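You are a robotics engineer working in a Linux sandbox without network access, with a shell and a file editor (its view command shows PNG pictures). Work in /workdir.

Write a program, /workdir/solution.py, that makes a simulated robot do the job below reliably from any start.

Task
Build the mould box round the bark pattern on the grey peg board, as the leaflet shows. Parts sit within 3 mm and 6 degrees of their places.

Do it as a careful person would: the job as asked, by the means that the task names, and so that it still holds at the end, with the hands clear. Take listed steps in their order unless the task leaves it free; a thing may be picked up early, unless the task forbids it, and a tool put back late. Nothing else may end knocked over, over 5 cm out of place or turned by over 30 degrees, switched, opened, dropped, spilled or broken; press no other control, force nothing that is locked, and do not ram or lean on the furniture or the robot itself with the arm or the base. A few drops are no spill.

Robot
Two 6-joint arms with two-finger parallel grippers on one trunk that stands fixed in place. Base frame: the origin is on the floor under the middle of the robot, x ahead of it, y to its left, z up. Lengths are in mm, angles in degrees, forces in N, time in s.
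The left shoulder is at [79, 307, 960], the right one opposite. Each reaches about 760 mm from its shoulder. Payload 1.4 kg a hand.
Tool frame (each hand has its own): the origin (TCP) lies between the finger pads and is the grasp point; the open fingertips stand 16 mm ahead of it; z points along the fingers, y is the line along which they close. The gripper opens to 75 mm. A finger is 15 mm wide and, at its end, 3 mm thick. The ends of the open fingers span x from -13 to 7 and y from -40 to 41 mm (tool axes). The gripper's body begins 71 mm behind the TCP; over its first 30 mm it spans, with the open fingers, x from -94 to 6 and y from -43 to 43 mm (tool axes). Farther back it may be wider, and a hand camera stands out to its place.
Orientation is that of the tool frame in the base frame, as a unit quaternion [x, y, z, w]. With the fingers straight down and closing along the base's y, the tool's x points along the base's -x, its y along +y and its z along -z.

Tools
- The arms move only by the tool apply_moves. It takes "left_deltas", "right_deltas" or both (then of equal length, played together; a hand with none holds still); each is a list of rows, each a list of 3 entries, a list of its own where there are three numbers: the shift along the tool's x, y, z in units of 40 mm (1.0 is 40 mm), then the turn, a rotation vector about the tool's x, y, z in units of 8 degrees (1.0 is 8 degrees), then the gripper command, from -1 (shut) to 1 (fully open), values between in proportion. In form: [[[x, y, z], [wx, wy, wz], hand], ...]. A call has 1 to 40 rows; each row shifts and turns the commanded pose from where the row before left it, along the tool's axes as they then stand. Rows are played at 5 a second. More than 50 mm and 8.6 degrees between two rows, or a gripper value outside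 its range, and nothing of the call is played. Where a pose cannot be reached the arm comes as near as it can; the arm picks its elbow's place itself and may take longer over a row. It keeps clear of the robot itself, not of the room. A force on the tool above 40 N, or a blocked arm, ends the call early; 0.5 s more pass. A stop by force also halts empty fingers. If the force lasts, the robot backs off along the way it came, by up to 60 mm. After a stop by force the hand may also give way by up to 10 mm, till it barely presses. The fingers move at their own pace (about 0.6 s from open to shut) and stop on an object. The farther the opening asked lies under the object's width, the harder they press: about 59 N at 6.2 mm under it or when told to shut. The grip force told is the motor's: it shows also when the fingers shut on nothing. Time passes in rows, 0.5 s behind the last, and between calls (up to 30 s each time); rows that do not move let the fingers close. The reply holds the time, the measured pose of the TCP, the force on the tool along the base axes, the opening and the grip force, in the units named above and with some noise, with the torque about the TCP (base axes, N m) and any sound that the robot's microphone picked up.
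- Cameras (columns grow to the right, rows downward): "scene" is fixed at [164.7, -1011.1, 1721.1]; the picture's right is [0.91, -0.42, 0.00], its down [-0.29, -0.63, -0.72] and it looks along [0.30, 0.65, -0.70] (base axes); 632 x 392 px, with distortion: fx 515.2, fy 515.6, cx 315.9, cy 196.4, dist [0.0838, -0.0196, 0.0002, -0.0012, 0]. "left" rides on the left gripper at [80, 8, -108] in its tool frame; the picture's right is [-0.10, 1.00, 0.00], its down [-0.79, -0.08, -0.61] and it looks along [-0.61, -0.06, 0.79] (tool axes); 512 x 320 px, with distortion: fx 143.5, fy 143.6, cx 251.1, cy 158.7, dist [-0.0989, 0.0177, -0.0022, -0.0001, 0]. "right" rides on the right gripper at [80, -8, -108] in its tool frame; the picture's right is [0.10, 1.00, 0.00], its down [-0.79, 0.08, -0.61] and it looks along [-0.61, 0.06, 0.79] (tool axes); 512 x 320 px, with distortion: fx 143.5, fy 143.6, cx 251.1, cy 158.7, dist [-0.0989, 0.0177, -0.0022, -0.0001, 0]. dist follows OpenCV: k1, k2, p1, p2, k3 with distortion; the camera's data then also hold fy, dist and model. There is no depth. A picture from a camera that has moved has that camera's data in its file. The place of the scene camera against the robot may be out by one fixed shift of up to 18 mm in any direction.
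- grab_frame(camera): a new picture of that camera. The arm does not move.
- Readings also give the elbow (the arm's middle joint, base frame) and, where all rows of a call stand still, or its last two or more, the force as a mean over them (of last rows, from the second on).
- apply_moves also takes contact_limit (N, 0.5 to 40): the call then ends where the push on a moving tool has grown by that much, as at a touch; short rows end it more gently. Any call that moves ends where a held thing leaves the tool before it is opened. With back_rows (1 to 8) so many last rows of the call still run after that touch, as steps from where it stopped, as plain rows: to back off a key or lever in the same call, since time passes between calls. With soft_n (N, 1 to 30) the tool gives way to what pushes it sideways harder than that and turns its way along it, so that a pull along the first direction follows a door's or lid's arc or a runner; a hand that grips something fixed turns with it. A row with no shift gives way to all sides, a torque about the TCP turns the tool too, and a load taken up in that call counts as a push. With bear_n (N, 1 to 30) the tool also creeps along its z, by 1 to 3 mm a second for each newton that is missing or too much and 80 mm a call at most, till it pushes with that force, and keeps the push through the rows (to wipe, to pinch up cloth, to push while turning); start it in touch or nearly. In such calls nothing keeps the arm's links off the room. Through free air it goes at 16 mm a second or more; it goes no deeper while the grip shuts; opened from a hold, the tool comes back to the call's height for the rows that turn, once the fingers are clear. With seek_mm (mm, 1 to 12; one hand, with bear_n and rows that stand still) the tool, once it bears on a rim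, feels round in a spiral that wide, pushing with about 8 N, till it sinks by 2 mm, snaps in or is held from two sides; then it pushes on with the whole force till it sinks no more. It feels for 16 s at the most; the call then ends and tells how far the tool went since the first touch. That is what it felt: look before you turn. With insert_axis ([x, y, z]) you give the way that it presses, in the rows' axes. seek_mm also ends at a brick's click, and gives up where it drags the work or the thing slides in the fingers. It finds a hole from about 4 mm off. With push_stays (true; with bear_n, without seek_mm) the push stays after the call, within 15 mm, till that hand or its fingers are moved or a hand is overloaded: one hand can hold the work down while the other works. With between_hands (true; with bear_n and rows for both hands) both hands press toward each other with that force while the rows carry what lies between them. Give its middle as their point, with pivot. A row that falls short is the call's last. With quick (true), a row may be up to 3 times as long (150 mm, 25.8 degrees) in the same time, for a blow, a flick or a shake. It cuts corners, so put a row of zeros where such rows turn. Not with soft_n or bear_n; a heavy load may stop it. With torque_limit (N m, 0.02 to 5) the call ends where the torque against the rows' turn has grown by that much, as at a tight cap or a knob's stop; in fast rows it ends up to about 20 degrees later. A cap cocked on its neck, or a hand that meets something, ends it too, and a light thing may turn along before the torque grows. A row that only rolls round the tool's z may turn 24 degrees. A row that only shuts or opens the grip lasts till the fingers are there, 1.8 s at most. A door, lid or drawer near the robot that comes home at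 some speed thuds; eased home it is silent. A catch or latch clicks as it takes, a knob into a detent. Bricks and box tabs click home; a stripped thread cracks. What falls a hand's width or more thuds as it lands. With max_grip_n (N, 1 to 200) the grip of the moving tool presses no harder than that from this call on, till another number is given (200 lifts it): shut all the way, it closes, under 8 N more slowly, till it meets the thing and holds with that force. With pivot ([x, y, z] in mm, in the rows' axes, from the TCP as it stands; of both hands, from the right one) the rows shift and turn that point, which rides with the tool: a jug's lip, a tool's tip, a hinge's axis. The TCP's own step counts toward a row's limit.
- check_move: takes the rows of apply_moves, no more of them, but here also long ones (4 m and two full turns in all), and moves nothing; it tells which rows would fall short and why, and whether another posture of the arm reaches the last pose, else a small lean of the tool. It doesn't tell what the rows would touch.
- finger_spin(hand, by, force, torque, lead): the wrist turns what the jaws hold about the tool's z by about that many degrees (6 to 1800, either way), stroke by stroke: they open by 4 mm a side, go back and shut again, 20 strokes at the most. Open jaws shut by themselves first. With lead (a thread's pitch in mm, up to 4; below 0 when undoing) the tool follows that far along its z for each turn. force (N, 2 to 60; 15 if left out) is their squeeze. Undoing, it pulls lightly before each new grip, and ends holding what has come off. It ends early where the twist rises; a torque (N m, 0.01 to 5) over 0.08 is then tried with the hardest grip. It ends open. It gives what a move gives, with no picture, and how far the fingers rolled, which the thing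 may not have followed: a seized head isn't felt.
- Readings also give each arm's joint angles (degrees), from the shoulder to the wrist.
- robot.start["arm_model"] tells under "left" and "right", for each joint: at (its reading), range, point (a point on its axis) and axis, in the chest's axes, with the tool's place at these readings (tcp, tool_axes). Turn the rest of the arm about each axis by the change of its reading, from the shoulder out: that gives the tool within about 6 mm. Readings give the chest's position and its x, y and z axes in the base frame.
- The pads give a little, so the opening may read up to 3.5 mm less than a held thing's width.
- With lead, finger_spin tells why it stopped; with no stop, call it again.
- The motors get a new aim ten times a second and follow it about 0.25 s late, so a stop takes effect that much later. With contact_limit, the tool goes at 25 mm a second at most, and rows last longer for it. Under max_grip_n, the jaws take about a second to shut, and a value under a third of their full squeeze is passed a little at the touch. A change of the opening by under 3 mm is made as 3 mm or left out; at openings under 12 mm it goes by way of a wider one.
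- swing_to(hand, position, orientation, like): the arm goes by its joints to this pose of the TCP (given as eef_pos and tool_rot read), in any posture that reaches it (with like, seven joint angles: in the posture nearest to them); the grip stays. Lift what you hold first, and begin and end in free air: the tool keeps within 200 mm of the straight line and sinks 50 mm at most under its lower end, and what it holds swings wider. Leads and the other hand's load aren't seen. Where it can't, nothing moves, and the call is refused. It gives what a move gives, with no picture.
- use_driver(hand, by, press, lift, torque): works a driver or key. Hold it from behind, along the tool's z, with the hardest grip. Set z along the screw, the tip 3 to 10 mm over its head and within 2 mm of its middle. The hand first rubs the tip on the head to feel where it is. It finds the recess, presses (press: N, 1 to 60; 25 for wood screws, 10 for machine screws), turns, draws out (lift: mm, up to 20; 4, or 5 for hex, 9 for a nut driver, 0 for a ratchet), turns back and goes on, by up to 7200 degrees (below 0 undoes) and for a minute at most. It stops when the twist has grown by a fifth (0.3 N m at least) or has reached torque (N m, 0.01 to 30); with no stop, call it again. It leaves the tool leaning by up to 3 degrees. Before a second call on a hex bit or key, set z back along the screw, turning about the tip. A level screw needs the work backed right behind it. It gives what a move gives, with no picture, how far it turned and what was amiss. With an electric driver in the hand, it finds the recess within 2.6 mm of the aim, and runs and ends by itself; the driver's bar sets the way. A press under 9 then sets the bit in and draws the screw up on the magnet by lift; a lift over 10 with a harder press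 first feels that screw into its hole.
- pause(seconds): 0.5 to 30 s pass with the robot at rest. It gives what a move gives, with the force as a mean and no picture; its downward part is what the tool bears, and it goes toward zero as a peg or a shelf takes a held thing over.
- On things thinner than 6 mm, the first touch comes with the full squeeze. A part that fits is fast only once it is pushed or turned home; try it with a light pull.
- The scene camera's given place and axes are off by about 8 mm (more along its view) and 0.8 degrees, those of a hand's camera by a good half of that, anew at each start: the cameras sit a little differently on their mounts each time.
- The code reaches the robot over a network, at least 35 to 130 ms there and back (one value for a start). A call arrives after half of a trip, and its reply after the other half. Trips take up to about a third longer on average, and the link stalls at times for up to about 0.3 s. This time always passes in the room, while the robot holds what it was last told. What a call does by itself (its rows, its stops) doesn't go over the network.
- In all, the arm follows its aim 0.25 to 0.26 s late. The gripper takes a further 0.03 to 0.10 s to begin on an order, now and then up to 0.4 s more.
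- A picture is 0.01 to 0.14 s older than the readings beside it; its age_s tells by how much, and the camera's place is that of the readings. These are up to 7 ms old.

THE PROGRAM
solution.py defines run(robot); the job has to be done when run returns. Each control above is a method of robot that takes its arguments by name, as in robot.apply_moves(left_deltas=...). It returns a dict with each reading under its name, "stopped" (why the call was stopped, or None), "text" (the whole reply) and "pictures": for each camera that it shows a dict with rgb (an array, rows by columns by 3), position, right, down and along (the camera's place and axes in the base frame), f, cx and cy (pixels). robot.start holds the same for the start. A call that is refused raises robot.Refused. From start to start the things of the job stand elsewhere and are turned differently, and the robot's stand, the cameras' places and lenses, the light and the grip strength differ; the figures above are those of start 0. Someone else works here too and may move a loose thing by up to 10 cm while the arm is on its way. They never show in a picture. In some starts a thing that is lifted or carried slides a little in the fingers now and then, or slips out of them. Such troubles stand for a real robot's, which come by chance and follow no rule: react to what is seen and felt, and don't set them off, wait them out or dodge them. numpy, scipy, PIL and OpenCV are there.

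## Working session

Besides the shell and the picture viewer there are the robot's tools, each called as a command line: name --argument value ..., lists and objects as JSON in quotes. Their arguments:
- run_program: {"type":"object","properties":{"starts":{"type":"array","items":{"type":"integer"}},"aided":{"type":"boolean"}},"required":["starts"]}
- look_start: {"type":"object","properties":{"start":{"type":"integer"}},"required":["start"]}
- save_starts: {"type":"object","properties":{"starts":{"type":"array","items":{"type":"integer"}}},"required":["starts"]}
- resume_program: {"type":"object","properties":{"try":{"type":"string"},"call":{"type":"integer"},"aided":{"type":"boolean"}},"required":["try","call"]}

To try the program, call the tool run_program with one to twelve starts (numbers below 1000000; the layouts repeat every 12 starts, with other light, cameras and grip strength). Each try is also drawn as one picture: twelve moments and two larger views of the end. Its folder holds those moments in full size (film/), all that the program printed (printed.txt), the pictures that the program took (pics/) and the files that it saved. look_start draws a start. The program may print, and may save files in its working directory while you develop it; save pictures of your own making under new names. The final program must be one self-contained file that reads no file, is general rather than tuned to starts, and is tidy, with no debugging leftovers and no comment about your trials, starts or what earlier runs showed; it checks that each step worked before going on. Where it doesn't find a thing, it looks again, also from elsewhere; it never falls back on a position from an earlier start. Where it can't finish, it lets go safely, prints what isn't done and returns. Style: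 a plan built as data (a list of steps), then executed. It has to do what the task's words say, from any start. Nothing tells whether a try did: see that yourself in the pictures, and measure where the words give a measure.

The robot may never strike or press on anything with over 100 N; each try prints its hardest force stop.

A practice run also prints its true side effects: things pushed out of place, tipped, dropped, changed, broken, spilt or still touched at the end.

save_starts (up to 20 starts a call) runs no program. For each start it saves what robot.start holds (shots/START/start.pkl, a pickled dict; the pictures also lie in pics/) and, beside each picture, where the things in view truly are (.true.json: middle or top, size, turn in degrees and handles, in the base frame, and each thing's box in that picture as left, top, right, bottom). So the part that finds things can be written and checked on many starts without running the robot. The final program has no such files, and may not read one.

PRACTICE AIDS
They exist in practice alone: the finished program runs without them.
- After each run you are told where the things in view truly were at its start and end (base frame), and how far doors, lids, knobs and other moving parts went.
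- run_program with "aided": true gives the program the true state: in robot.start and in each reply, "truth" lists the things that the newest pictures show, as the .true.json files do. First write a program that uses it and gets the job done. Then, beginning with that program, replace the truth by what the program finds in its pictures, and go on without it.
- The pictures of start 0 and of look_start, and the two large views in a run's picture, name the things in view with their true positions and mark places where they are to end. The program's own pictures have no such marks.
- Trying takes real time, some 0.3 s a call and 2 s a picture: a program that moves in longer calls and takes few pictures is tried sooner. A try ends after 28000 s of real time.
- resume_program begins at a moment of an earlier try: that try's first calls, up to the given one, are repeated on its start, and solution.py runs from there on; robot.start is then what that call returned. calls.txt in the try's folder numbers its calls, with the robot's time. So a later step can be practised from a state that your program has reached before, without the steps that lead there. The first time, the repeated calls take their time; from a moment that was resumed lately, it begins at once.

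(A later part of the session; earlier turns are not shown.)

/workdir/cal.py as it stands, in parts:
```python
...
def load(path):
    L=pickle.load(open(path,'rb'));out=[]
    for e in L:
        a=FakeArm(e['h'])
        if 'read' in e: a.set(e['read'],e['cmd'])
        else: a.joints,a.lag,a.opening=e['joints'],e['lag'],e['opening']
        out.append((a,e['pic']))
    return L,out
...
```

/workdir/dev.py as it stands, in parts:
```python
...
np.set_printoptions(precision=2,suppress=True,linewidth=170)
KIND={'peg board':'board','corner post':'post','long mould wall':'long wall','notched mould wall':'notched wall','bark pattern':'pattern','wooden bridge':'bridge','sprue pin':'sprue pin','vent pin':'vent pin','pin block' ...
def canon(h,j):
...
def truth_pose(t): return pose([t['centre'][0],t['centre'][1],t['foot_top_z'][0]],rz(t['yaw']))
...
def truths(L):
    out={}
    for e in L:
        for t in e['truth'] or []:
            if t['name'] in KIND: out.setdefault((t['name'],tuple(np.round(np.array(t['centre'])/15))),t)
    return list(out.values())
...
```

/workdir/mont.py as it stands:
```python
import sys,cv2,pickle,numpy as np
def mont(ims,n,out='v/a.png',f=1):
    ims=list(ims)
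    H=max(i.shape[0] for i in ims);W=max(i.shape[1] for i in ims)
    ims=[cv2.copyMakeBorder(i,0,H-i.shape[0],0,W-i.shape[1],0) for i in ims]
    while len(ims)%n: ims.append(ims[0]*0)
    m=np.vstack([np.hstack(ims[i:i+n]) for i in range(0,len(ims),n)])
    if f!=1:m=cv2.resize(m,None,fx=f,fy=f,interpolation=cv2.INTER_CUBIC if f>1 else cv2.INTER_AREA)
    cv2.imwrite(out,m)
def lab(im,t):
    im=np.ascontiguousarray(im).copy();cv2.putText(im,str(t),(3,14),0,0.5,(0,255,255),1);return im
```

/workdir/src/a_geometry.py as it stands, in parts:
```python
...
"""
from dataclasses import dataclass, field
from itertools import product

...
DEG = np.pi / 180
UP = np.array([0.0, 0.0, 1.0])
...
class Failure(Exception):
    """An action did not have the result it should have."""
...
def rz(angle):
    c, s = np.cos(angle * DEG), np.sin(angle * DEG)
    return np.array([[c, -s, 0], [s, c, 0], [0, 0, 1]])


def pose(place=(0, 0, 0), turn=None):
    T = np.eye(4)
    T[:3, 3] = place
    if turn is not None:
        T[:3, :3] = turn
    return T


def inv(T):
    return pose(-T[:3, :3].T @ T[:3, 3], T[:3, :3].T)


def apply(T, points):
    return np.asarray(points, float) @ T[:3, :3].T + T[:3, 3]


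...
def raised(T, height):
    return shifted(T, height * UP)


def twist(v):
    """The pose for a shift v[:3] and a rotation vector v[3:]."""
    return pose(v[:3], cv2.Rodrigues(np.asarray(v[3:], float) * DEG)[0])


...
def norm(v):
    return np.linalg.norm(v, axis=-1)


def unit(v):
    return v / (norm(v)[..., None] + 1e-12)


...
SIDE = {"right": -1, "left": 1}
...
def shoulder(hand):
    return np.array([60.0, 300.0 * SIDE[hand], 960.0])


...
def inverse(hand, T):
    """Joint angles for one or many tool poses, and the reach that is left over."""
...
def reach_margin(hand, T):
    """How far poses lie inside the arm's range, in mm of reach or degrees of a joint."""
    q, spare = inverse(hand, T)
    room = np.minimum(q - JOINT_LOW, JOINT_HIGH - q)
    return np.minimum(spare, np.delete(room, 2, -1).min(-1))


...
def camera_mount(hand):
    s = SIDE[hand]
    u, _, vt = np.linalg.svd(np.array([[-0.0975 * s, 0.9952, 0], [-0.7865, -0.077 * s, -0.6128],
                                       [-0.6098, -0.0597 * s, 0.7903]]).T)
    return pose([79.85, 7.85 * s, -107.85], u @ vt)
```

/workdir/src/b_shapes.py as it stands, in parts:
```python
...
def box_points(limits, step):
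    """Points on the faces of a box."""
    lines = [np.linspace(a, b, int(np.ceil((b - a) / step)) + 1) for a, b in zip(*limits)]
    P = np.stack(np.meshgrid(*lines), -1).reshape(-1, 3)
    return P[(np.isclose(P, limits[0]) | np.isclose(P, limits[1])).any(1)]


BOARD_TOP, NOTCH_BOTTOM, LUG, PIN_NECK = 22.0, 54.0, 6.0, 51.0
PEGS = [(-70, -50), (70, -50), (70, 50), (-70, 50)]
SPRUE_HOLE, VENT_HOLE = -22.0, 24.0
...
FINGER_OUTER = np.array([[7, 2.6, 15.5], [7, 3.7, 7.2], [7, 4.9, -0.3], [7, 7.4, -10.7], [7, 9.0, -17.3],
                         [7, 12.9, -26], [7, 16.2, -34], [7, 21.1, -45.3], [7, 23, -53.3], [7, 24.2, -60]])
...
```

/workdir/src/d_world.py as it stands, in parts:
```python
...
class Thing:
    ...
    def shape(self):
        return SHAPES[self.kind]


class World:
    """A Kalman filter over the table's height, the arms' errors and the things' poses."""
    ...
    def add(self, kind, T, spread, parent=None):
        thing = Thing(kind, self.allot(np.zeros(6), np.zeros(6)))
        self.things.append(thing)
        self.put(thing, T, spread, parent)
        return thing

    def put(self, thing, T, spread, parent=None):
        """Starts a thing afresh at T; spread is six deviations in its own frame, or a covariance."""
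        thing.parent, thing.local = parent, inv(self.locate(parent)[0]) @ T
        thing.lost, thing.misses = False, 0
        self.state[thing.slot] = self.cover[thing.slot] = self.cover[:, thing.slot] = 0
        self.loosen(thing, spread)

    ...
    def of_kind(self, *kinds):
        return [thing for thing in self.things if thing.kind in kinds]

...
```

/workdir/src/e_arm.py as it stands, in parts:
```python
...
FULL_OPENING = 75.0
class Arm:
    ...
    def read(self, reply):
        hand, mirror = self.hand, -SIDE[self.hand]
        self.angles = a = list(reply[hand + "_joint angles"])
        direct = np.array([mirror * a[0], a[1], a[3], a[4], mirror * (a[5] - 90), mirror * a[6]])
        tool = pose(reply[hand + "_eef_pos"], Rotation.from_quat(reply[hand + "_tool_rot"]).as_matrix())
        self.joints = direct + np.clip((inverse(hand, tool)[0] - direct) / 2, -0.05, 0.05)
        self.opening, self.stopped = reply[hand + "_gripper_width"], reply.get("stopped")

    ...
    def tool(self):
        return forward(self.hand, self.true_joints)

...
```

View /workdir/v/a.png

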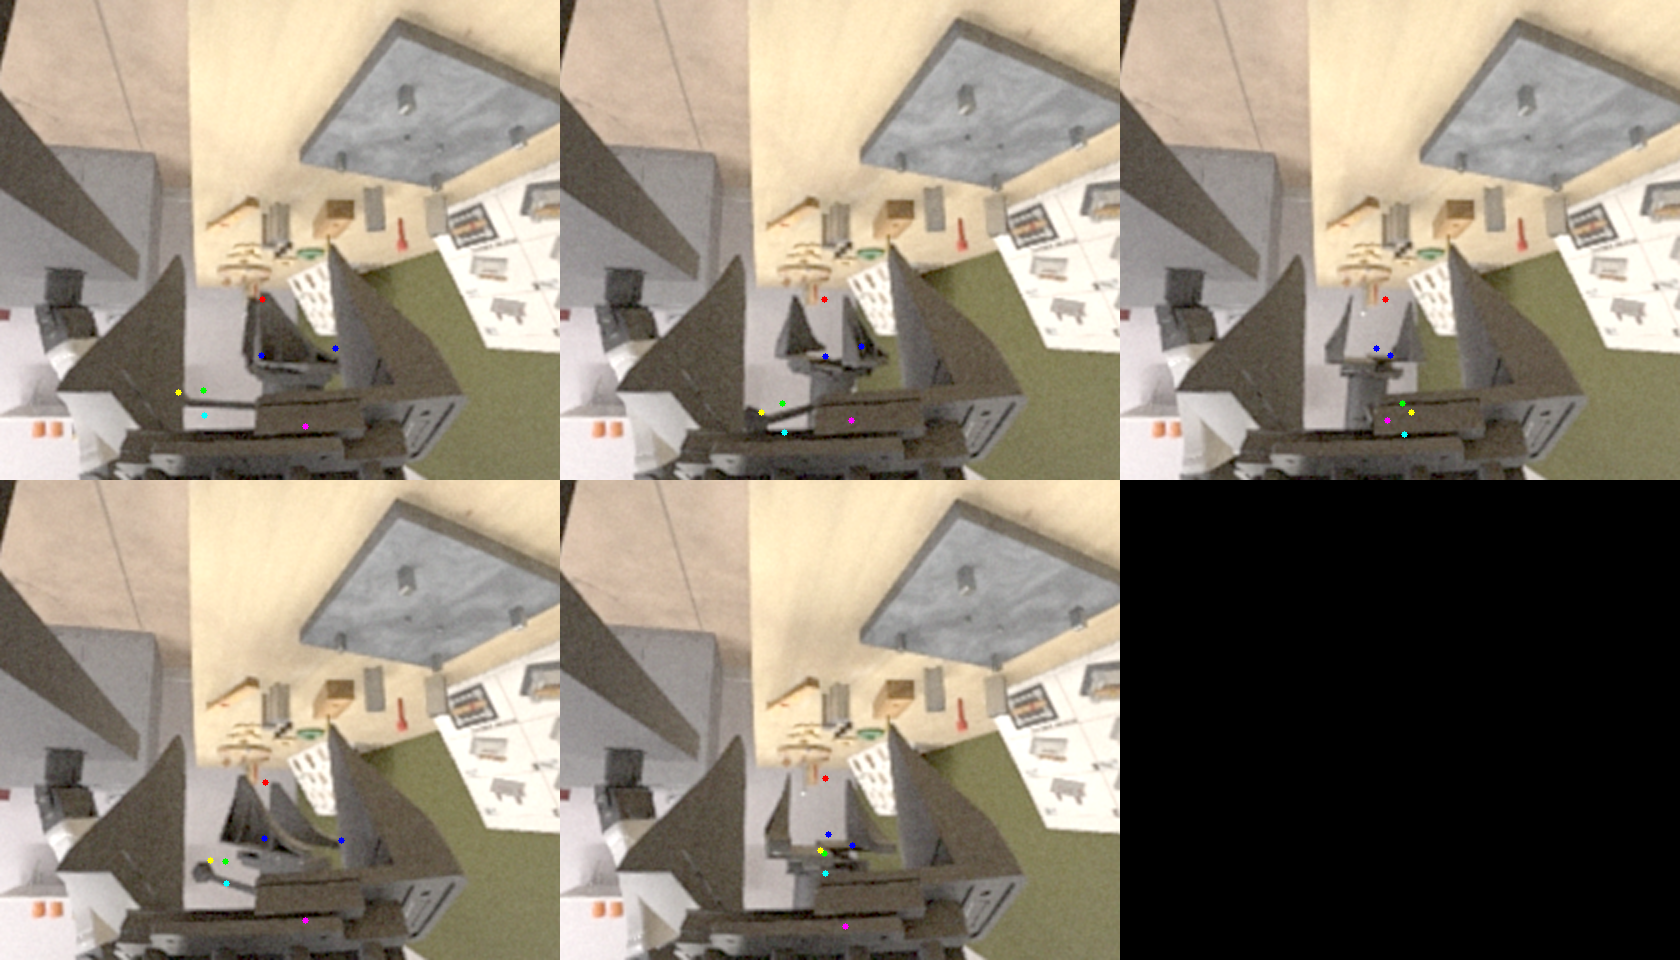

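```bash
cd /workdir && cat > src/g_planning.py <<'E'
# -------------------------------------------------------------------------- planning


class Part:
    """How a kind of part is taken and seated.

    sites: (point, closing direction, width, how far the TCP stays back from the point, cost).
    turns: turns about z that leave the part the same.  lead: how deep it sinks into its seat.
    """

    def __init__(self, sites, turns, lead):
        grasps = []
        for point, closing, width, backs, cost in sites:
            for side, angle, back in product((1, -1), range(0, 360, 5), backs):
                y = side * np.array(closing, float)
                z = Rotation.from_rotvec(y * angle * DEG).apply(unit(np.cross(y, UP if y[2] == 0 else [1, 0, 0])))
                grasps.append((pose(point - back * z, np.c_[np.cross(y, z), y, z]), width, cost + back / 20))
        self.grasps, self.widths, self.costs = map(np.array, zip(*grasps))
        self.turns, self.lead = [pose(turn=rz(angle)) for angle in turns], lead


X, Y = (1, 0, 0), (0, 1, 0)
PARTS = {
    "pattern": Part([((0, 0, 8), Y, 52, (11, 14), 0)], (0, 180), 9),
    "post": Part([((0, 0, 50), axis, 30, (0,), 0) for axis in (X, Y)], (0,), 22),
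    "notched wall": Part([((x, 0, 45), Y, 9, (0, 6), abs(x) / 30) for x in (-20, 0, 20)], (0, 180), 66),
    "long wall": Part([((x, 0, 48), Y, 9, (0, 6), abs(x) / 30) for x in (-25, 0, 25)], (0, 180), 66),
    "bridge": Part([((x, 0, 12), Y, 24, (7, 10), abs(x) / 30) for x in (-25, 0, 25)], (0, 180), 14),
    "sprue pin": Part([((0, 0, 60), rz(a)[:, 1], 21.5, (9,), 0) for a in range(0, 180, 15)], range(0, 360, 15), 51),
    "vent pin": Part([((0, 0, 60), rz(a)[:, 1], 13.5, (9,), 0) for a in range(0, 180, 15)], range(0, 360, 15), 51),
}
ROOM_TO_TAKE, ROOM_TO_LEAVE = 22, 14


def hand_points(hand, opening):
    """Points on the hand in the tool's frame, and the room each of them needs."""
    fingers = []
    for z in (16, 11, 5, -2, -10, -20, -30, -42, -56, -70):
        thick = np.interp(-z, -FINGER_OUTER[:, 2], FINGER_OUTER[:, 1])
        for x, y in product(np.linspace(z - 20, 7, 3 + (20 - z) // 10), (0, thick)):
            fingers += [(x, side * (opening / 2 + y), z, 0 if z > -15 else 2) for side in (-1, 1)]
    body = np.r_[box_points([[-94, -48, -100], [6, 48, -71]], 14), box_points([[-74, -30, -200], [-14, 30, -100]], 20)]
    camera = apply(camera_mount(hand), [0, 0, -14])
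    stalk = np.linspace(camera, [-14, 0, -140], 5)
    points = np.r_[fingers, np.c_[body, np.full(len(body), 7)], np.c_[stalk, [30, 16, 16, 16, 16]]]
    return points[:, :3], points[:, 3]


def distance(points, T, boxes):
    """How far each point lies outside the boxes of a shape at T."""
    local = apply(inv(T), points)[:, None]
    outside = np.maximum(boxes[:, 0] - local, local - boxes[:, 1])
    return (norm(np.maximum(outside, 0)) + np.minimum(outside.max(-1), 0)).min(1)


def eased(hand, T):
    """T, or the pose nearest to it that the arm reaches by leaning the tool outward."""
    radial = unit((T[:3, 3] - shoulder(hand)) * [1, 1, 0])
    for lean in range(0, 40, 2):
        tilted = pose(T[:3, 3], Rotation.from_rotvec(np.cross(radial, UP) * lean * DEG).as_matrix() @ T[:3, :3])
        if reach_margin(hand, tilted) > 3:
            return tilted
    raise Failure(f"the {hand} arm cannot get there")


def posture_cost(hand, tools, rise):
    """How awkward tool poses are; endless where the arm cannot get there from the rise above."""
    above = tools.copy()
    above[..., 2, 3] += rise
    margin = np.minimum(reach_margin(hand, tools), reach_margin(hand, above))
    pitch = np.arctan2(-tools[..., 2, 0], -tools[..., 2, 2]) / DEG
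    cost = np.where(pitch > 15, (pitch - 15) / 25, (15 - pitch) / 18) ** 2 + 12 / np.maximum(margin, 1)
    return np.where((margin > 3) & (tools[..., 2, 2] < -0.4), cost, np.inf)


@dataclass
class Move:
    """One grasp of a thing by one hand, and where it takes the thing."""
    cost: float
    thing: Thing
    hand: str
    grasp: int
    target: np.ndarray = None
    final: bool = True


class Planner:
    """Chooses grasps; where no single one serves, the part is set down and taken anew."""

    def __init__(self, world):
        self.world, self.table = world, world.table
        self.standing = [(thing, world.pose(thing)) for thing in world.things if not thing.lost]

    def room(self, hand, tool, opening, thing, T):
        """The least room round the hand as it comes down on the thing at T."""
        points, needs = hand_points(hand, opening)
        points = np.concatenate([apply(raised(tool, rise), points) for rise in (0, 22)])
        gaps = [points[:, 2] - self.table + 1, distance(points, T, thing.shape.boxes) + 3]
        gaps += [distance(points, place, other.shape.boxes) for other, place in self.standing
                 if other is not thing and norm(place[:2, 3] - tool[:2, 3]) < 300]
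        return (np.min(gaps, 0) - np.tile(needs, 2)).min()

    def crowding(self, hand, grasp, thing, T, spare):
        part = PARTS[thing.kind]
        room = self.room(hand, T @ part.grasps[grasp], min(part.widths[grasp] + spare, FULL_OPENING), thing, T)
        return np.inf if room < 2 else 5 / min(room, 10) - 0.5

    def cheapest(self, options, extra, count):
        """The best few of (cost, ...) once their extra cost, which is slow to work out, is added."""
        found = []
        for option in sorted(options, key=lambda o: o[0])[:500]:
            if len(found) >= count and option[0] >= found[count - 1][0]:
                break
            total = option[0] + extra(*option[1:])
            if total < np.inf:
                found = sorted(found + [(total, *option[1:])], key=lambda o: o[0])
        return found[:count]

    def move(self, things, seat, spots):
        """The next move that brings one of the things, all of one kind, toward the seat."""
        part, direct, takes, leaves = PARTS[things[0].kind], [], [], []
        seats = [seat @ turn for turn in part.turns]
        for hand in SIDE:
            leaving = np.array([posture_cost(hand, T @ part.grasps, part.lead + 12) for T in seats])
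            leaves += [(leaving[s, g] + part.costs[g], things[0], hand, g, s) for s, g in np.argwhere(leaving < np.inf)
                       if s == 0 or len(seats) < 3]
            for thing in things:
                taking = posture_cost(hand, self.world.pose(thing) @ part.grasps, 35) + part.costs
                takes += [(taking[g], thing, hand, g) for g in np.nonzero(taking < np.inf)[0]]
                both = taking + leaving
                direct += [(both[s, g], thing, hand, g, s) for s, g in np.argwhere(both < np.inf)]

        @cache
        def take(thing, hand, grasp):
            return self.crowding(hand, grasp, thing, self.world.pose(thing), ROOM_TO_TAKE)

        def leave(thing, hand, grasp, s):
            return self.crowding(hand, grasp, thing, seats[s], ROOM_TO_LEAVE)

        def take_and_leave(thing, hand, grasp, s):
            return take(thing, hand, grasp) + (take(thing, hand, grasp) < np.inf and leave(thing, hand, grasp, s))

        moves = [Move(cost, thing, hand, grasp, seats[s])
                 for cost, thing, hand, grasp, s in self.cheapest(direct, take_and_leave, 1)]
        if not moves or moves[0].cost > DETOUR + 2:
            moves += self.detour(part, self.cheapest(takes, take, 30), self.cheapest(leaves, leave, 16), spots)
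        if not moves:
            raise Failure("no grasp brings it to its place")
        return min(moves, key=lambda move: move.cost)

    def detour(self, part, takes, leaves, spots):
        """The best first move by way of a free spot on the table."""
        if not takes or not leaves:
            return []
        places, costs = spots(takes[0][1].shape)

        def best(options):
            table = np.array([option[0] + posture_cost(option[2], places @ part.grasps[option[3]], 35)
                              for option in options])
            return table.min(0), table.argmin(0)

        def crowding(k):
            (_, thing, hand, grasp), (_, _, other, regrasp, _) = takes[first[k]], leaves[second[k]]
            return (self.crowding(hand, grasp, thing, places[k], ROOM_TO_LEAVE)
                    + self.crowding(other, regrasp, thing, places[k], ROOM_TO_TAKE))

        (there, first), (onward, second) = best(takes), best(leaves)
        total = there + onward + costs
        return [Move(cost + DETOUR - 3, *takes[first[k]][1:], places[k], False)
                for cost, k in self.cheapest([(total[k], k) for k in np.nonzero(total < np.inf)[0]], crowding, 1)]

    def free_spots(self, shape, bare):
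        """Poses on the table with room round the shape; bare(points) tells where the table is seen."""
        grid = np.stack(np.meshgrid(np.arange(260, 640, 10.0), np.arange(-420, 260, 10.0), [self.table]), -1)[:, :, 0]
        points = grid.reshape(-1, 3)
        free = bare(points)
        for thing, T in self.standing:
            free &= np.min([distance(points + z * UP, T, thing.shape.boxes) for z in (8, 30)], 0) > 6
        room = 10 * cv2.distanceTransform(np.pad(free.reshape(grid.shape[:2]), 1).astype(np.uint8), cv2.DIST_L2, 5)
        places = np.array([pose(p, rz(yaw)) for p in grid[::2, ::2][room[1:-1:2, 1:-1:2] > 20] for yaw in range(0, 360, 15)])
        if not len(places):
            return np.zeros((0, 4, 4)), np.zeros(0)
        body = np.einsum("kij,nj->kni", places[:, :2, :3], shape.skin[::3]) + places[:, None, :2, 3]
        cells = np.clip(np.rint((body - grid[0, 0, :2]) / 10).astype(int) + 1, 0, np.array(room.shape[::-1]) - 1)
        least = room[cells[..., 1], cells[..., 0]].min(1)
        return places[least > 15], 40 / least[least > 15]


DETOUR = 6
E
sed -i 's/^from itertools import product/from functools import cache\nfrom itertools import product/' src/a_geometry.py
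cat > src/h_job.py <<'E'
# --------------------------------------------------------------------------- the job


@dataclass
class Step:
    """Seat a part of this kind at this pose in the board's frame."""
    name: str
    kind: str
    seat: np.ndarray


BRIDGE_Z = BOARD_TOP + NOTCH_BOTTOM - LUG
PLAN = [Step("bark pattern", "pattern", pose([0, 0, BOARD_TOP])),
        *[Step(f"post {k + 1}", "post", pose([x, y, BOARD_TOP], rz(90 * k))) for k, (x, y) in enumerate(PEGS)],
        Step("notched wall 1", "notched wall", pose([-70, 0, BOARD_TOP], rz(90))),
        Step("notched wall 2", "notched wall", pose([70, 0, BOARD_TOP], rz(90))),
        Step("long wall 1", "long wall", pose([0, -50, BOARD_TOP])),
        Step("long wall 2", "long wall", pose([0, 50, BOARD_TOP])),
        Step("bridge", "bridge", pose([0, 0, BRIDGE_Z])),
        Step("sprue pin", "sprue pin", pose([SPRUE_HOLE, 0, BRIDGE_Z + 20 - PIN_NECK])),
        Step("vent pin", "vent pin", pose([VENT_HOLE, 0, BRIDGE_Z + 20 - PIN_NECK]))]
E
cat > t2.py <<'E'
from dev import *
def alltruth(s):
    T=truths([{'truth':json.load(open(f))['things']} for k in (s,s+12) for f in glob.glob(f'shots/{k}/pics/*.true.json')]);U=[]
    for t in T:
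        if not any(u['name']==t['name'] and norm(np.array(u['centre'])-t['centre'])<12 for u in U):U.append(t)
    return U
for s in map(int,sys.argv[1:] or range(12)):
    w=World();T=alltruth(s)
    for t in T: w.add(KIND[t['name']],truth_pose(t),[1]*6)
    if not w.of_kind('rack'):
        P=[w.pose(t) for t in w.of_kind('long wall','notched wall')];w.add('rack',pose([*np.mean([p[:2,3] for p in P],0),740],P[0][:3,:3]@rz(90)),[1]*6)
    if not w.of_kind('pin block'):
        P=w.pose(w.of_kind('vent pin')[0]);w.add('pin block',P@pose([-30,0,-5]),[1]*6)
    B=w.of_kind('board')[0];out=[];t0=time.time()
    for st in PLAN:
        for n in range(3):
            p=Planner(w);things=[t for t in w.of_kind(st.kind) if t.parent is not B]
            if not things: out.append('?');break
            try: m=p.move(things,w.pose(B)@st.seat,lambda sh:p.free_spots(sh,lambda P:P[:,0]>320))
            except Failure as e: out.append(st.name+' FAIL');break
            G=PARTS[st.kind].grasps[m.grasp];tl=m.target@G
            out.append('%s%s%s%.0f/%.1f'%(st.kind[0],m.hand[0].upper(),'' if m.final else '*',np.degrees(np.arctan2(-tl[2,0],-tl[2,2])),m.cost))
            w.put(m.thing,m.target,[1]*6,B if m.final else None)
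            if m.final:break
    print(s,len(T),' '.join(out),'%.0fs'%(time.time()-t0))
E
python3 t2.py
```

```text
0 13 pR10/2.6 pR15/1.1 pR60/9.5 pR60/8.8 post 4 FAIL nR40/3.7 nL40/3.3 lL*20/6.1 lR20/1.9 lL40/3.0 bR15/1.8 sR45/4.6 vR*15/8.8 vR*15/9.0 vR*15/8.8 17s
1 13 pR15/2.4 pR15/0.8 pR25/1.4 pR40/3.6 pR40/3.5 nL25/1.2 nR40/3.3 lR50/4.8 lL30/1.5 bR15/1.4 sR15/1.4 vR*15/8.2 vR*20/8.3 vR*20/8.3 14s
2 13 pL20/2.7 pR*15/6.1 pL30/1.6 pR55/7.7 pR20/0.8 pR55/6.2 notched wall 1 FAIL nL20/1.0 lL20/0.9 lL30/1.8 bR35/3.2 sR40/4.3 vent pin FAIL 5s
3 15 pL35/6.4 pR20/0.8 pR15/0.6 pR35/2.0 pR*35/7.6 pR25/1.2 nL30/1.6 nR40/3.3 lL35/2.1 lR50/5.5 bR25/2.2 sL55/7.0 vR*20/9.6 vR*15/9.7 vR*15/9.6 13s
4 13 bark pattern FAIL pR30/1.7 post 2 FAIL pR*20/10.1 pL50/5.9 pR*35/7.5 pL30/1.7 nL40/3.8 notched wall 2 FAIL lL55/6.3 lL40/2.9 bR*40/16.1 bR45/5.9 sR45/4.7 vent pin FAIL 6s
5 15 pL30/5.8 pR25/1.2 pR15/0.6 pR50/6.2 pR*30/6.7 pR30/1.6 nL30/1.4 nR40/3.5 lL30/1.7 lL55/6.2 bR20/1.9 sR40/4.2 vR*15/11.3 vR*20/11.5 vR*20/11.3 12s
6 14 bark pattern FAIL pR25/1.1 pR5/3.1 pR*35/9.5 pR35/3.0 pR*45/13.4 pR45/5.6 nL35/2.5 nL*20/5.7 nR30/1.5 lL40/3.0 long wall 2 FAIL bR*15/12.9 bL45/6.7 sR40/4.6 vent pin FAIL 10s
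7 15 pL15/2.7 pL25/1.2 pR20/0.8 pR*25/6.2 pR25/1.2 post 4 FAIL nL20/0.8 nL30/1.9 lL20/0.9 lL45/4.6 bR30/2.8 sR35/3.3 vR*15/27.3 vR*15/27.5 vL*15/26.9 12s
8 13 pR25/3.3 pR15/0.7 pR15/0.6 pR20/0.7 pR*25/5.5 pR15/0.8 nL20/1.1 nR35/2.5 lL25/1.1 lL35/2.0 bR15/1.6 sR20/1.6 vR*15/8.2 vR*20/8.4 vR*20/8.4 14s
9 13 pR15/2.4 pR15/0.6 pR20/0.7 pR25/1.3 pR20/0.9 nL*20/5.1 nR20/0.8 nL*20/5.5 nR20/1.1 lL50/5.0 lL40/2.8 bR15/1.6 sR20/1.5 vR*15/10.7 vR*15/10.9 vR*15/10.7 14s
10 13 pR10/2.3 pR15/0.7 pR15/0.5 pR15/0.6 pR20/0.9 nR25/1.0 nR40/4.1 lL30/1.5 lR30/2.1 bR15/1.5 sR20/1.6 vR*20/8.3 vR*15/8.4 vR*15/8.2 13s
11 13 pL35/5.2 pR20/0.7 pR30/1.6 pR45/5.1 pR50/5.8 nR25/1.3 nR45/5.9 lL35/2.3 lL45/3.7 bR15/1.6 sR15/1.9 vR*15/8.6 vR*15/8.7 vR*15/8.6 15s
```

```bash
cd /workdir && python3 - <<'E'
s=open('src/g_planning.py').read()
a=s.index('class Part:');b=s.index('ROOM_TO_TAKE')
s=s[:a]+'''class Part:
    """How a kind of part is taken and seated.

    sites: (point, closing direction, width, how far the TCP stays back from the point, cost).
    turn: the least turn about z that leaves the part the same.  lead: how deep it sinks into its seat.
    Grasps of one family differ only by such turns.
    """

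    def __init__(self, sites, turn, lead):
        grasps, families, self.lead = [], {}, lead
        for (point, closing, width, back, cost), side, angle in product(sites, (1, -1), range(0, 360, 5)):
            y = side * np.array(closing, float)
            z = twist(np.r_[0, 0, 0, y * angle])[:3, :3] @ unit(np.cross(y, UP if y[2] == 0 else X))
            grasp = pose(point - back * z, np.c_[np.cross(y, z), y, z])
            family = min(tuple(np.rint(rz(a) @ grasp[:3] * 97).ravel()) for a in range(0, 360, turn))
            grasps.append((grasp, width, cost, families.setdefault(family, len(families))))
        self.grasps, self.widths, self.costs, self.families = map(np.array, zip(*grasps))


def pin_part(head):
    return Part([((0, 0, z), rz(a)[:, 1], head, 8, (z - 61) / 5) for z in (61, 63, 65) for a in range(0, 180, 15)], 15, 51)


X, Y = (1, 0, 0), (0, 1, 0)
PARTS = {
    "pattern": Part([((0, 0, z), Y, 52, 16, z / 5 - 1) for z in (4.5, 6, 8)], 180, 9),
    "post": Part([((0, 0, z), axis, 30, back, (z - 50 + back) / 10)
                  for axis in (X, Y) for z, back in ((50, 0), (57, 0), (57, 6))], 360, 22),
    "notched wall": Part([((x, 0, z), Y, 9, 0, abs(x) / 30 + (z - 45) / 10)
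                          for x, z in ((0, 45), (0, 50), (-22, 53), (22, 53))], 180, 66),
    "long wall": Part([((x, 0, z), Y, 9, 0, abs(x) / 30 + (z - 47) / 10)
                       for x in (-25, 0, 25) for z in (47, 54)], 180, 66),
    "bridge": Part([((x, 0, z), Y, 24, 10, abs(x) / 30 + z / 5 - 2) for x in (-25, 0, 25) for z in (11, 13)], 360, 14),
    "sprue pin": pin_part(21.5),
    "vent pin": pin_part(13.5),
}
'''+s[b:]
s=s.replace("[30, 16, 16, 16, 16]","[26, 14, 14, 14, 14]").replace("def hand_points","@cache\ndef hand_points")
a=s.index('@dataclass\nclass Move');b=s.index('    def free_spots')
s=s[:a]+'''@dataclass
class Move:
    """One grasp of a thing by one hand, and the pose that it takes the thing to."""
    cost: float
    thing: Thing
    hand: str
    grasp: int
    target: np.ndarray = None
    final: bool = True


class Planner:
    """Chooses grasps; where no single one serves, the part is set down and taken anew."""

    def __init__(self, world):
        self.world, self.table = world, world.table
        self.standing = [(thing, world.pose(thing)) for thing in world.things if not thing.lost]

    def crowding(self, move, T, spare):
        """The cost of the little room round the hand as it comes down on the thing at T."""
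        part, tool = PARTS[move.thing.kind], T @ PARTS[move.thing.kind].grasps[move.grasp]
        points, needs = hand_points(move.hand, min(part.widths[move.grasp] + spare, FULL_OPENING))
        points, needs = np.concatenate([apply(raised(tool, rise), points) for rise in (0, 22)]), np.tile(needs, 2)
        room = points[:, 2] - needs - self.table
        low = room < 125
        points, needs, room = points[low], needs[low], room.min()
        for thing, place in [(move.thing, T)] + [item for item in self.standing if item[0] is not move.thing]:
            if room > 2 and len(points) and norm(place[:2, 3] - tool[:2, 3]) < 280:
                room = min(room, (distance(points, place, thing.shape.boxes) - needs).min() + 3 * (place is T))
        return np.inf if room < 2 else 5 / min(room, 10) - 0.5

    def grasps(self, thing, T, rise, spare):
        """The grasps of a thing at T that an arm reaches with room to spare, the best first."""
        part, moves = PARTS[thing.kind], []
        for hand in SIDE:
            costs = posture_cost(hand, T @ part.grasps, rise) + part.costs / 2
            moves += [Move(costs[g], thing, hand, g) for g in np.argsort(costs)[:350] if costs[g] < 14]
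        for move in moves:
            move.cost += self.crowding(move, T, spare)
        return sorted((move for move in moves if move.cost < np.inf), key=lambda move: move.cost)

    def move(self, things, seat, spots):
        """The next move that brings one of the things, all of one kind, toward the seat."""
        part = PARTS[things[0].kind]
        leaves = self.grasps(things[0], seat, part.lead + 10, ROOM_TO_LEAVE)
        takes = [move for thing in things for move in self.grasps(thing, self.world.pose(thing), 30, ROOM_TO_TAKE)]
        best = {(leave.hand, part.families[leave.grasp]): leave for leave in reversed(leaves)}
        moves = [replace(take, cost=take.cost + leave.cost,
                         target=seat @ part.grasps[leave.grasp] @ inv(part.grasps[take.grasp]))
                 for take in takes if (leave := best.get((take.hand, part.families[take.grasp])))]
        if takes and leaves and min([move.cost for move in moves] + [99]) > DETOUR + 2:
            moves += self.detours(sorted(takes, key=lambda move: move.cost)[:40], leaves[:40], *spots(things[0].shape))
        if not moves:
            raise Failure("no grasp brings it to its place")
        return min(moves, key=lambda move: move.cost)

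    def detours(self, takes, leaves, places, costs):
        """Good first moves by way of one of the places on the table."""
        grasps = PARTS[takes[0].thing.kind].grasps
        there, onward = (np.array([move.cost + posture_cost(move.hand, places @ grasps[move.grasp], 35)
                                   for move in moves]) for moves in (takes, leaves))
        total, moves = there.min(0) + onward.min(0) + costs, []
        for k in np.argsort(total)[:60]:
            take, leave = takes[there[:, k].argmin()], leaves[onward[:, k].argmin()]
            cost = (total[k] + self.crowding(take, places[k], ROOM_TO_LEAVE)
                    + self.crowding(replace(leave, thing=take.thing), places[k], ROOM_TO_TAKE))
            moves += [replace(take, cost=cost + DETOUR - 2, target=places[k], final=False)] * bool(cost < np.inf)
        return moves

'''+s[b:]
s=s.replace("ROOM_TO_TAKE, ROOM_TO_LEAVE = 22, 14","ROOM_TO_TAKE, ROOM_TO_LEAVE, DETOUR = 22, 14, 6").replace("\n\nDETOUR = 6\n","")
open('src/g_planning.py','w').write(s)
E
sed -i 's/import dataclass, field/import dataclass, replace/' src/a_geometry.py
cat >> dev.py <<'E'
def alltruth(s):
    T=truths([{'truth':json.load(open(f))['things']} for k in (s%12,s%12+12) for f in glob.glob(f'/workdir/shots/{k}/pics/*.true.json')]);U=[]
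    for t in T:
        if not any(u['name']==t['name'] and norm(np.array(u['centre'])-t['centre'])<12 for u in U):U.append(t)
    return U
def truth_world(s):
    w=World()
    for t in alltruth(s): w.add(KIND[t['name']],truth_pose(t),[1]*6)
    if not w.of_kind('rack'):
        P=[w.pose(t) for t in w.of_kind('long wall','notched wall')];w.add('rack',pose([*np.mean([p[:2,3] for p in P],0),740],P[0][:3,:3]@rz(90)),[1]*6)
    if not w.of_kind('pin block'):
        P=w.pose(w.of_kind('vent pin')[0]);w.add('pin block',P@pose([-30,0,-5]),[1]*6)
    return w
E
python3 - <<'E'
s=open('/workdir/t2.py').read()
a=s.index('def alltruth');b=s.index('    B=w.of_kind')
s=s[:a]+"for s in map(int,sys.argv[1:] or range(12)):\n    w=truth_world(s)\n"+s[b:].replace('len(T),','')
open('/workdir/plan_test.py','w').write(s)
E
export OMP_NUM_THREADS=1; (python3 plan_test.py 0 1 2 3 4 5 & python3 plan_test.py 6 7 8 9 10 11; wait) | sort -n
```

```text
0 pR15/2.0 pR15/1.1 pR60/8.6 pR60/8.2 post 4 FAIL nR45/3.8 nL40/3.3 lR55/7.7 lL40/3.0 bR15/2.0 sR45/4.1 vR15/2.1 4s
1 pR15/1.8 pR15/0.8 pR25/1.3 pR40/3.1 pR40/3.4 nL25/1.2 nR40/3.3 lR50/4.8 lL30/1.5 bR15/1.5 sR15/0.9 vR15/1.9 4s
2 pL20/1.9 pR*15/7.1 pL30/1.6 pR55/7.5 pR20/0.8 pR55/6.2 notched wall 1 FAIL nL20/1.0 lL20/0.9 lL30/1.8 bL50/8.4 sR40/3.8 vR30/3.0 5s
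3 pL35/5.0 pR20/0.8 pR15/0.6 pR30/2.0 pR*35/8.4 pR25/1.2 nL30/1.6 nR40/3.3 lL35/2.1 lR50/5.5 bR25/2.2 sL55/6.6 vR15/2.1 5s
4 bark pattern FAIL pR30/1.6 post 2 FAIL pR*20/10.9 pL50/5.7 pR*35/8.0 pL25/1.0 nL40/3.7 notched wall 2 FAIL lL55/6.3 lL40/2.9 bridge FAIL sR45/3.7 vL45/4.3 5s
5 pL30/4.5 pR25/1.2 pR15/0.6 pR50/6.2 pR*30/7.7 pR30/1.6 nL30/1.4 nR40/3.5 lL30/1.7 lL55/6.3 bR20/2.0 sR40/3.7 vR20/2.2 5s
6 bark pattern FAIL pR25/1.1 pR5/2.9 pR*35/10.5 pR35/3.0 pR*45/12.7 pR45/4.0 nL35/2.4 nL*20/7.0 nR30/1.4 lL40/3.0 long wall 2 FAIL bridge FAIL sR35/1.8 vR30/1.5 5s
7 pL20/2.0 pL25/1.1 pR20/0.7 pR*25/7.2 pR25/1.2 pR50/7.4 nL20/0.8 nL30/1.8 lL20/0.9 lL45/4.4 bR*15/10.4 bL25/2.3 sR35/2.8 vR25/2.5 6s
8 pR25/2.5 pR15/0.7 pR15/0.6 pR20/0.7 pR35/4.6 nL20/1.1 nR35/2.5 lL25/1.1 lL35/2.0 bR15/1.7 sR20/1.1 vR15/2.0 5s
9 pR15/1.8 pR15/0.6 pR20/0.7 pR25/1.3 pR20/0.9 nL*15/6.5 nR20/0.9 nL*20/6.7 nR25/1.1 lL50/4.7 lL40/2.8 bR10/2.3 sR20/1.0 vR20/2.2 6s
10 pR15/1.8 pR15/0.7 pR15/0.5 pR15/0.6 pR20/0.9 nR25/1.0 nR40/3.9 lL30/1.5 lR30/2.0 bR15/1.6 sR20/1.2 vR15/2.0 6s
11 pL35/4.0 pR20/0.7 pR30/1.6 pR45/4.9 pR50/4.8 nR25/1.2 nR45/5.2 lL35/2.3 lL45/3.7 bR15/1.7 sR15/1.4 vR15/2.1 5s
```

```bash
cd /workdir && cat > t2.py <<'E'
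from dev import *
w=truth_world(0);t=[t for t in w.of_kind('post') if w.pose(t)[0,3]>750][0];p=Planner(w);part=PARTS['post'];T=w.pose(t)
tools=T@part.grasps;m=reach_margin('right',tools)
for g in np.argsort(-m)[:12]:
    pts,needs=hand_points('right',52.);P=apply(tools[g],pts);r=P[:,2]-needs-740
    print(np.degrees(np.arctan2(-tools[g,2,0],-tools[g,2,2])).round(),tools[g,:3,3],m[g].round(1),reach_margin('right',raised(tools[g],30)).round(1),inverse('right',tools[g])[0],p.crowding(Move(0,t,'right',g),T,22),r.min().round())
d=pickle.load(open('shots/0/start.pkl','rb'));print([(j['at'],j['range']) for j in d['arm_model']['right']['joints']] if 'joints' in d['arm_model']['right'] else d['arm_model']['right'])
E
python3 t2.py
```

```text
75.0 [ 758.29 -418.99  798.55] 41.6 46.0 [ -9.58  73.35  62.07 -30.42   0.4    0.11] inf -22.0
80.0 [ 758.18 -418.97  798.04] 40.5 45.1 [ -9.58  74.54  64.94 -39.48   0.42   0.07] inf -34.0
75.0 [ 764. -420.  797.] 39.2 42.0 [ -9.59  75.07  58.74 -28.81   0.4    0.11] inf -24.0
80.0 [ 764. -420.  797.] 38.9 43.6 [ -9.58  76.09  61.76 -37.86   0.41   0.07] inf -35.0
75.0 [ 764. -420.  790.] 38.3 41.5 [ -9.59  76.16  58.21 -29.37   0.4    0.11] inf -31.0
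85.0 [ 758.11 -418.96  797.52] 38.2 40.5 [ -9.57  76.58  66.25 -47.83   0.43   0.04] inf -46.0
80.0 [ 764. -420.  790.] 37.7 42.5 [ -9.58  77.25  61.1  -38.35   0.41   0.07] inf -42.0
85.0 [ 764. -420.  797.] 37.0 42.0 [ -9.58  77.98  63.18 -46.16   0.42   0.04] inf -47.0
70.0 [ 758.45 -419.02  799.05] 37.0 38.4 [ -9.59  73.17  57.44 -20.6    0.39   0.14] inf -9.0
85.0 [ 764. -420.  790.] 35.8 40.9 [ -9.58  79.21  62.37 -46.58   0.42   0.04] inf -54.0
90.0 [ 764. -420.  797.] 32.3 34.1 [ -9.57  80.64  63.08 -53.71   0.43   0.  ] inf -57.0
90.0 [ 764. -420.  790.] 32.0 33.6 [ -9.57  81.94  62.1  -54.03   0.43   0.  ] inf -64.0
{'at': [9.76, 4.52, 0.0, 96.33, 78.97, 89.62, 9.75], 'range': [[-148.0, 173.0], [-88.0, 118.0], [0.0, 0.0], [2.0, 175.0], [-88.0, 88.0], [2.0, 178.0], [-118.0, 118.0]], 'point': [[60.0, -300.0, -40.9], [79.7, -296.6, 0.0], [79.7, -296.6, 0.0], [100.2, -293.1, 263.2], [348.5, -250.4, 276.0], [387.7, -243.7, 202.1], [348.8, -250.1, 166.7]], 'axis': [[0.0, 0.0, 1.0], [-0.1695, 0.9855, 0.0], [0.0, 0.0, 0.0], [-0.1695, 0.9855, 0.0], [-0.1695, 0.9855, 0.0], [-0.9855, -0.1695, -0.003], [0.0018, 0.007, -1.0]], 'slides': [False, False, False, False, False, False, False], 'tcp': [305.0, -249.2, 35.6], 'tool_axes': [[-1.0, -0.0001, -0.0018], [-0.0002, 1.0, 0.007], [0.0018, 0.007, -1.0]]}
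```

```bash
cd /workdir && python3 - <<'E'
s=open('src/g_planning.py').read()
s=s.replace("""        for k in np.argsort(total)[:60]:
            take,""","""        for k in np.argsort(total)[:1500]:
            if len(moves) > 30 or total[k] == np.inf:
                break
            take,""")
s=s.replace("for x in (-25, 0, 25) for z in (11, 13)]","for x in (-50, -25, 0, 25, 50)\n                    for z in (11, 13)]")
open('src/g_planning.py','w').write(s)
E
python3 plan_test.py 0 4
cat > t2.py <<'E'
from dev import *
def step_costs(B):
    out=[]
    for st in PLAN:
        part=PARTS[st.kind];G=part.grasps[(part.grasps[:,2,2]<-0.4)];C=part.costs[(part.grasps[:,2,2]<-0.4)]
        lim={'pattern':-0.75}.get(st.kind,-0.4);k=G[:,2,2]<lim
        out.append(min((posture_cost(h,B@st.seat@G[k],part.lead+10)+C[k]/2).min() for h in SIDE))
    return np.array(out)
for s in range(12):
    w=truth_world(s);B=w.pose(w.of_kind('board')[0]);c=step_costs(B);print(s,c.round(1))
    if c.max()>5:
        for lim,al in((0,25),(30,0),(45,0),(30,25),(45,25),(90,0),(90,45)):
            best=min(((step_costs(pose(B[:3,3]+lim*rz(a)[:,0],B[:3,:3]@rz(t))).max(),a,t) for a in range(90,271,30) for t in sorted({-al,-al/2,0,al/2,al})))
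            print('   ',lim,al,np.round(best,1))
E
python3 t2.py
```

```text
0 pR15/2.0 pR15/1.1 pR60/8.6 pR60/8.2 post 4 FAIL nR45/3.8 nL40/3.3 lR55/7.7 lL40/3.0 bR15/2.0 sR45/4.1 vR15/2.1 4s
4 bark pattern FAIL pR30/1.6 post 2 FAIL pR*20/10.9 pL50/5.7 pR*35/8.0 pL25/1.0 nL40/3.7 notched wall 2 FAIL lL55/6.3 lL40/2.9 bR*40/15.8 bL35/5.6 sR45/4.3 vL45/6.0 5s
0 [0.3 0.3 0.3 0.3 0.2 0.3 0.3 1.3 0.4 0.6 0.3 0.4]
1 [0.2 0.2 0.2 0.3 0.2 0.3 0.4 0.3 0.3 0.4 0.3 0.3]
2 [0.3 0.9 0.3 0.4 1.4 4.7 0.5 0.4 0.7 0.6 0.7 0.5]
3 [0.3 0.3 0.3 0.3 0.6 0.5 0.3 0.4 1.4 0.6 0.4 0.4]
4 [1.5 0.9 4.6 3.  0.5 2.  inf 2.2 1.5 2.  1.4 2.3]
    0 25 [ 5.9 90.  25. ]
    30 0 [inf 90.  0.]
    45 0 [inf 90.  0.]
    30 25 [  3.8 210.   25. ]
    45 25 [  3.2 210.   25. ]
    90 0 [  4.6 180.    0. ]
    90 45 [  1.4 180.   45. ]
5 [0.4 0.3 0.3 0.4 0.8 0.5 0.4 0.5 3.2 0.7 0.5 0.4]
6 [3.9 0.5 0.3 1.3 2.  1.3 0.8 1.7 4.7 2.5 1.  0.9]
7 [0.4 0.3 0.3 0.7 0.4 0.4 0.5 0.5 2.6 0.7 0.5 0.6]
8 [0.3 0.2 0.2 0.2 0.3 0.3 0.3 0.3 0.4 0.4 0.3 0.3]
9 [0.2 0.3 0.3 0.7 0.3 0.3 0.6 0.3 0.6 0.4 0.4 0.4]
10 [0.3 0.2 0.2 0.3 0.3 0.3 0.3 0.4 0.5 0.4 0.3 0.3]
11 [0.3 0.2 0.2 0.3 0.3 0.3 0.3 0.5 1.4 0.6 0.3 0.3]
```

```bash
cd /workdir && cat > t3.py <<'E'
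from dev import *
w=truth_world(0);t=[t for t in w.of_kind('post') if w.pose(t)[0,3]>750][0];p=Planner(w);part=PARTS['post'];T=w.pose(t)
tools=T@part.grasps;m=reach_margin('right',tools)
for g in np.nonzero((m>-5)&(tools[:,2,2]<-0.4))[0]:
    pts,needs=hand_points('right',52.);P=apply(tools[g],pts);r=P[:,2]-needs-740
    print(np.degrees(np.arctan2(-tools[g,2,0],-tools[g,2,2])).round(),tools[g,:3,3],m[g].round(1),reach_margin('right',raised(tools[g],30)).round(1),p.crowding(Move(0,t,'right',g),T,22),r.min().round(),[(o.kind,(distance(P,pl,o.shape.boxes)-needs).min().round()) for o,pl in p.standing if (distance(P,pl,o.shape.boxes)-needs).min()<10])
E
python3 t3.py
```

```text
65.0 [ 764. -420.  790.] 20.4 21.3 inf -6.0 [('post', np.float64(8.0)), ('post', np.float64(9.0))]
60.0 [ 764. -420.  790.] 8.1 7.9 0.22349181741884716 7.0 [('post', np.float64(9.0))]
65.0 [ 764. -420.  797.] 20.8 21.2 inf 1.0 [('post', np.float64(9.0))]
60.0 [ 764. -420.  797.] 8.2 7.6 0.0 14.0 [('post', np.float64(9.0))]
65.0 [ 758.64 -419.06  799.54] 26.3 26.6 0.8570690368234601 4.0 []
60.0 [ 758.88 -419.1   800.  ] 13.4 12.6 0.0 17.0 []
55.0 [ 759.16 -419.15  800.44] -1.6 -3.3 0.0 30.0 []
```

```bash
cd /workdir && cat > t3.py <<'E'
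from dev import *
w=truth_world(0);B=w.of_kind('board')[0]
for st in PLAN[:5]:
    p=Planner(w);things=[t for t in w.of_kind(st.kind) if t.parent is not B]
    if st.name=='post 4':
        print([w.pose(t)[:3,3] for t in things]);part=PARTS['post']
        print(len(p.grasps(things[0],w.pose(B)@st.seat,32,14)),len(p.grasps(things[0],w.pose(things[0]),30,22)));break
    m=p.move(things,w.pose(B)@st.seat,lambda sh:p.free_spots(sh,lambda P:P[:,0]>320));print(st.name,w.pose(m.thing)[:3,3],m.target[:3,3]);w.put(m.thing,m.target,[1]*6,B)
t=things[0];T=w.pose(t);tools=T@part.grasps;m=reach_margin('right',tools)
for g in np.nonzero((m>-5)&(tools[:,2,2]<-0.4))[0]:
    pts,needs=hand_points('right',52.);P=apply(tools[g],pts);r=P[:,2]-needs-740
    print(np.degrees(np.arctan2(-tools[g,2,0],-tools[g,2,2])).round(),tools[g,:3,3],m[g].round(1),p.crowding(Move(0,t,'right',g),T,22),r.min().round(),[(o.kind,(distance(P,pl,o.shape.boxes)-needs).min().round()) for o,pl in p.standing if (distance(P,pl,o.shape.boxes)-needs).min()<10])
E
python3 t3.py
```

```text
bark pattern [410.  51. 740.] [ 482. -165.  762.]
post 1 [ 414. -518.  740.] [ 539.04 -229.39  762.  ]
post 2 [ 764. -420.  740.] [524.41 -90.16 762.  ]
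post 3 [ 685. -340.  740.] [ 424.96 -100.61  762.  ]
[array([ 657., -135.,  740.])]
155 0
65.0 [ 657. -135.  790.] 54.7 inf -6.0 [('board', np.float64(-28.0)), ('post', np.float64(9.0)), ('post', np.float64(-19.0)), ('pattern', np.float64(-4.0))]
60.0 [ 657. -135.  790.] 58.7 inf 7.0 [('board', np.float64(-15.0)), ('post', np.float64(9.0)), ('post', np.float64(-20.0)), ('pattern', np.float64(-6.0))]
55.0 [ 657. -135.  790.] 58.1 inf 20.0 [('board', np.float64(-10.0)), ('post', np.float64(9.0)), ('post', np.float64(-21.0)), ('pattern', np.float64(-4.0))]
50.0 [ 657. -135.  790.] 56.7 inf 33.0 [('board', np.float64(-4.0)), ('post', np.float64(9.0)), ('post', np.float64(-21.0)), ('pattern', np.float64(5.0))]
45.0 [ 657. -135.  790.] 51.8 inf 34.0 [('board', np.float64(6.0)), ('post', np.float64(9.0)), ('post', np.float64(-20.0))]
40.0 [ 657. -135.  790.] 33.3 inf 33.0 [('post', np.float64(9.0)), ('post', np.float64(-19.0))]
35.0 [ 657. -135.  790.] 13.8 inf 33.0 [('post', np.float64(9.0)), ('post', np.float64(-13.0))]
65.0 [ 657. -135.  797.] 55.6 inf 1.0 [('board', np.float64(-21.0)), ('post', np.float64(9.0)), ('post', np.float64(-20.0)), ('pattern', np.float64(-4.0))]
60.0 [ 657. -135.  797.] 59.7 inf 14.0 [('board', np.float64(-10.0)), ('post', np.float64(9.0)), ('post', np.float64(-20.0)), ('pattern', np.float64(-5.0))]
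55.0 [ 657. -135.  797.] 59.0 inf 27.0 [('board', np.float64(-8.0)), ('post', np.float64(9.0)), ('post', np.float64(-21.0)), ('pattern', np.float64(0.0))]
50.0 [ 657. -135.  797.] 57.5 inf 40.0 [('board', np.float64(1.0)), ('post', np.float64(10.0)), ('post', np.float64(-21.0))]
45.0 [ 657. -135.  797.] 51.3 inf 41.0 [('post', np.float64(10.0)), ('post', np.float64(-20.0))]
40.0 [ 657. -135.  797.] 32.6 inf 40.0 [('post', np.float64(10.0)), ('post', np.float64(-18.0))]
35.0 [ 657. -135.  797.] 13.1 inf 40.0 [('post', np.float64(10.0)), ('post', np.float64(-8.0))]
65.0 [ 652.15 -137.47  799.54] 54.9 inf 4.0 [('board', np.float64(-18.0)), ('post', np.float64(-22.0)), ('pattern', np.float64(-7.0))]
60.0 [ 652.37 -137.36  800.  ] 61.0 inf 17.0 [('board', np.float64(-11.0)), ('post', np.float64(-22.0)), ('pattern', np.float64(-7.0))]
55.0 [ 652.62 -137.23  800.44] 60.4 inf 30.0 [('board', np.float64(-6.0)), ('post', np.float64(-22.0)), ('pattern', np.float64(1.0))]
50.0 [ 652.9  -137.09  800.86] 58.9 inf 44.0 [('board', np.float64(4.0)), ('post', np.float64(-22.0))]
45.0 [ 653.22 -136.93  801.24] 55.0 inf 45.0 [('post', np.float64(-22.0))]
40.0 [ 653.56 -136.75  801.6 ] 35.8 inf 45.0 [('post', np.float64(-16.0))]
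35.0 [ 653.93 -136.56  801.91] 15.8 inf 45.0 [('post', np.float64(-4.0))]
30.0 [ 654.33 -136.36  802.2 ] -4.9 0.09626452795126073 45.0 [('post', np.float64(8.0))]
```

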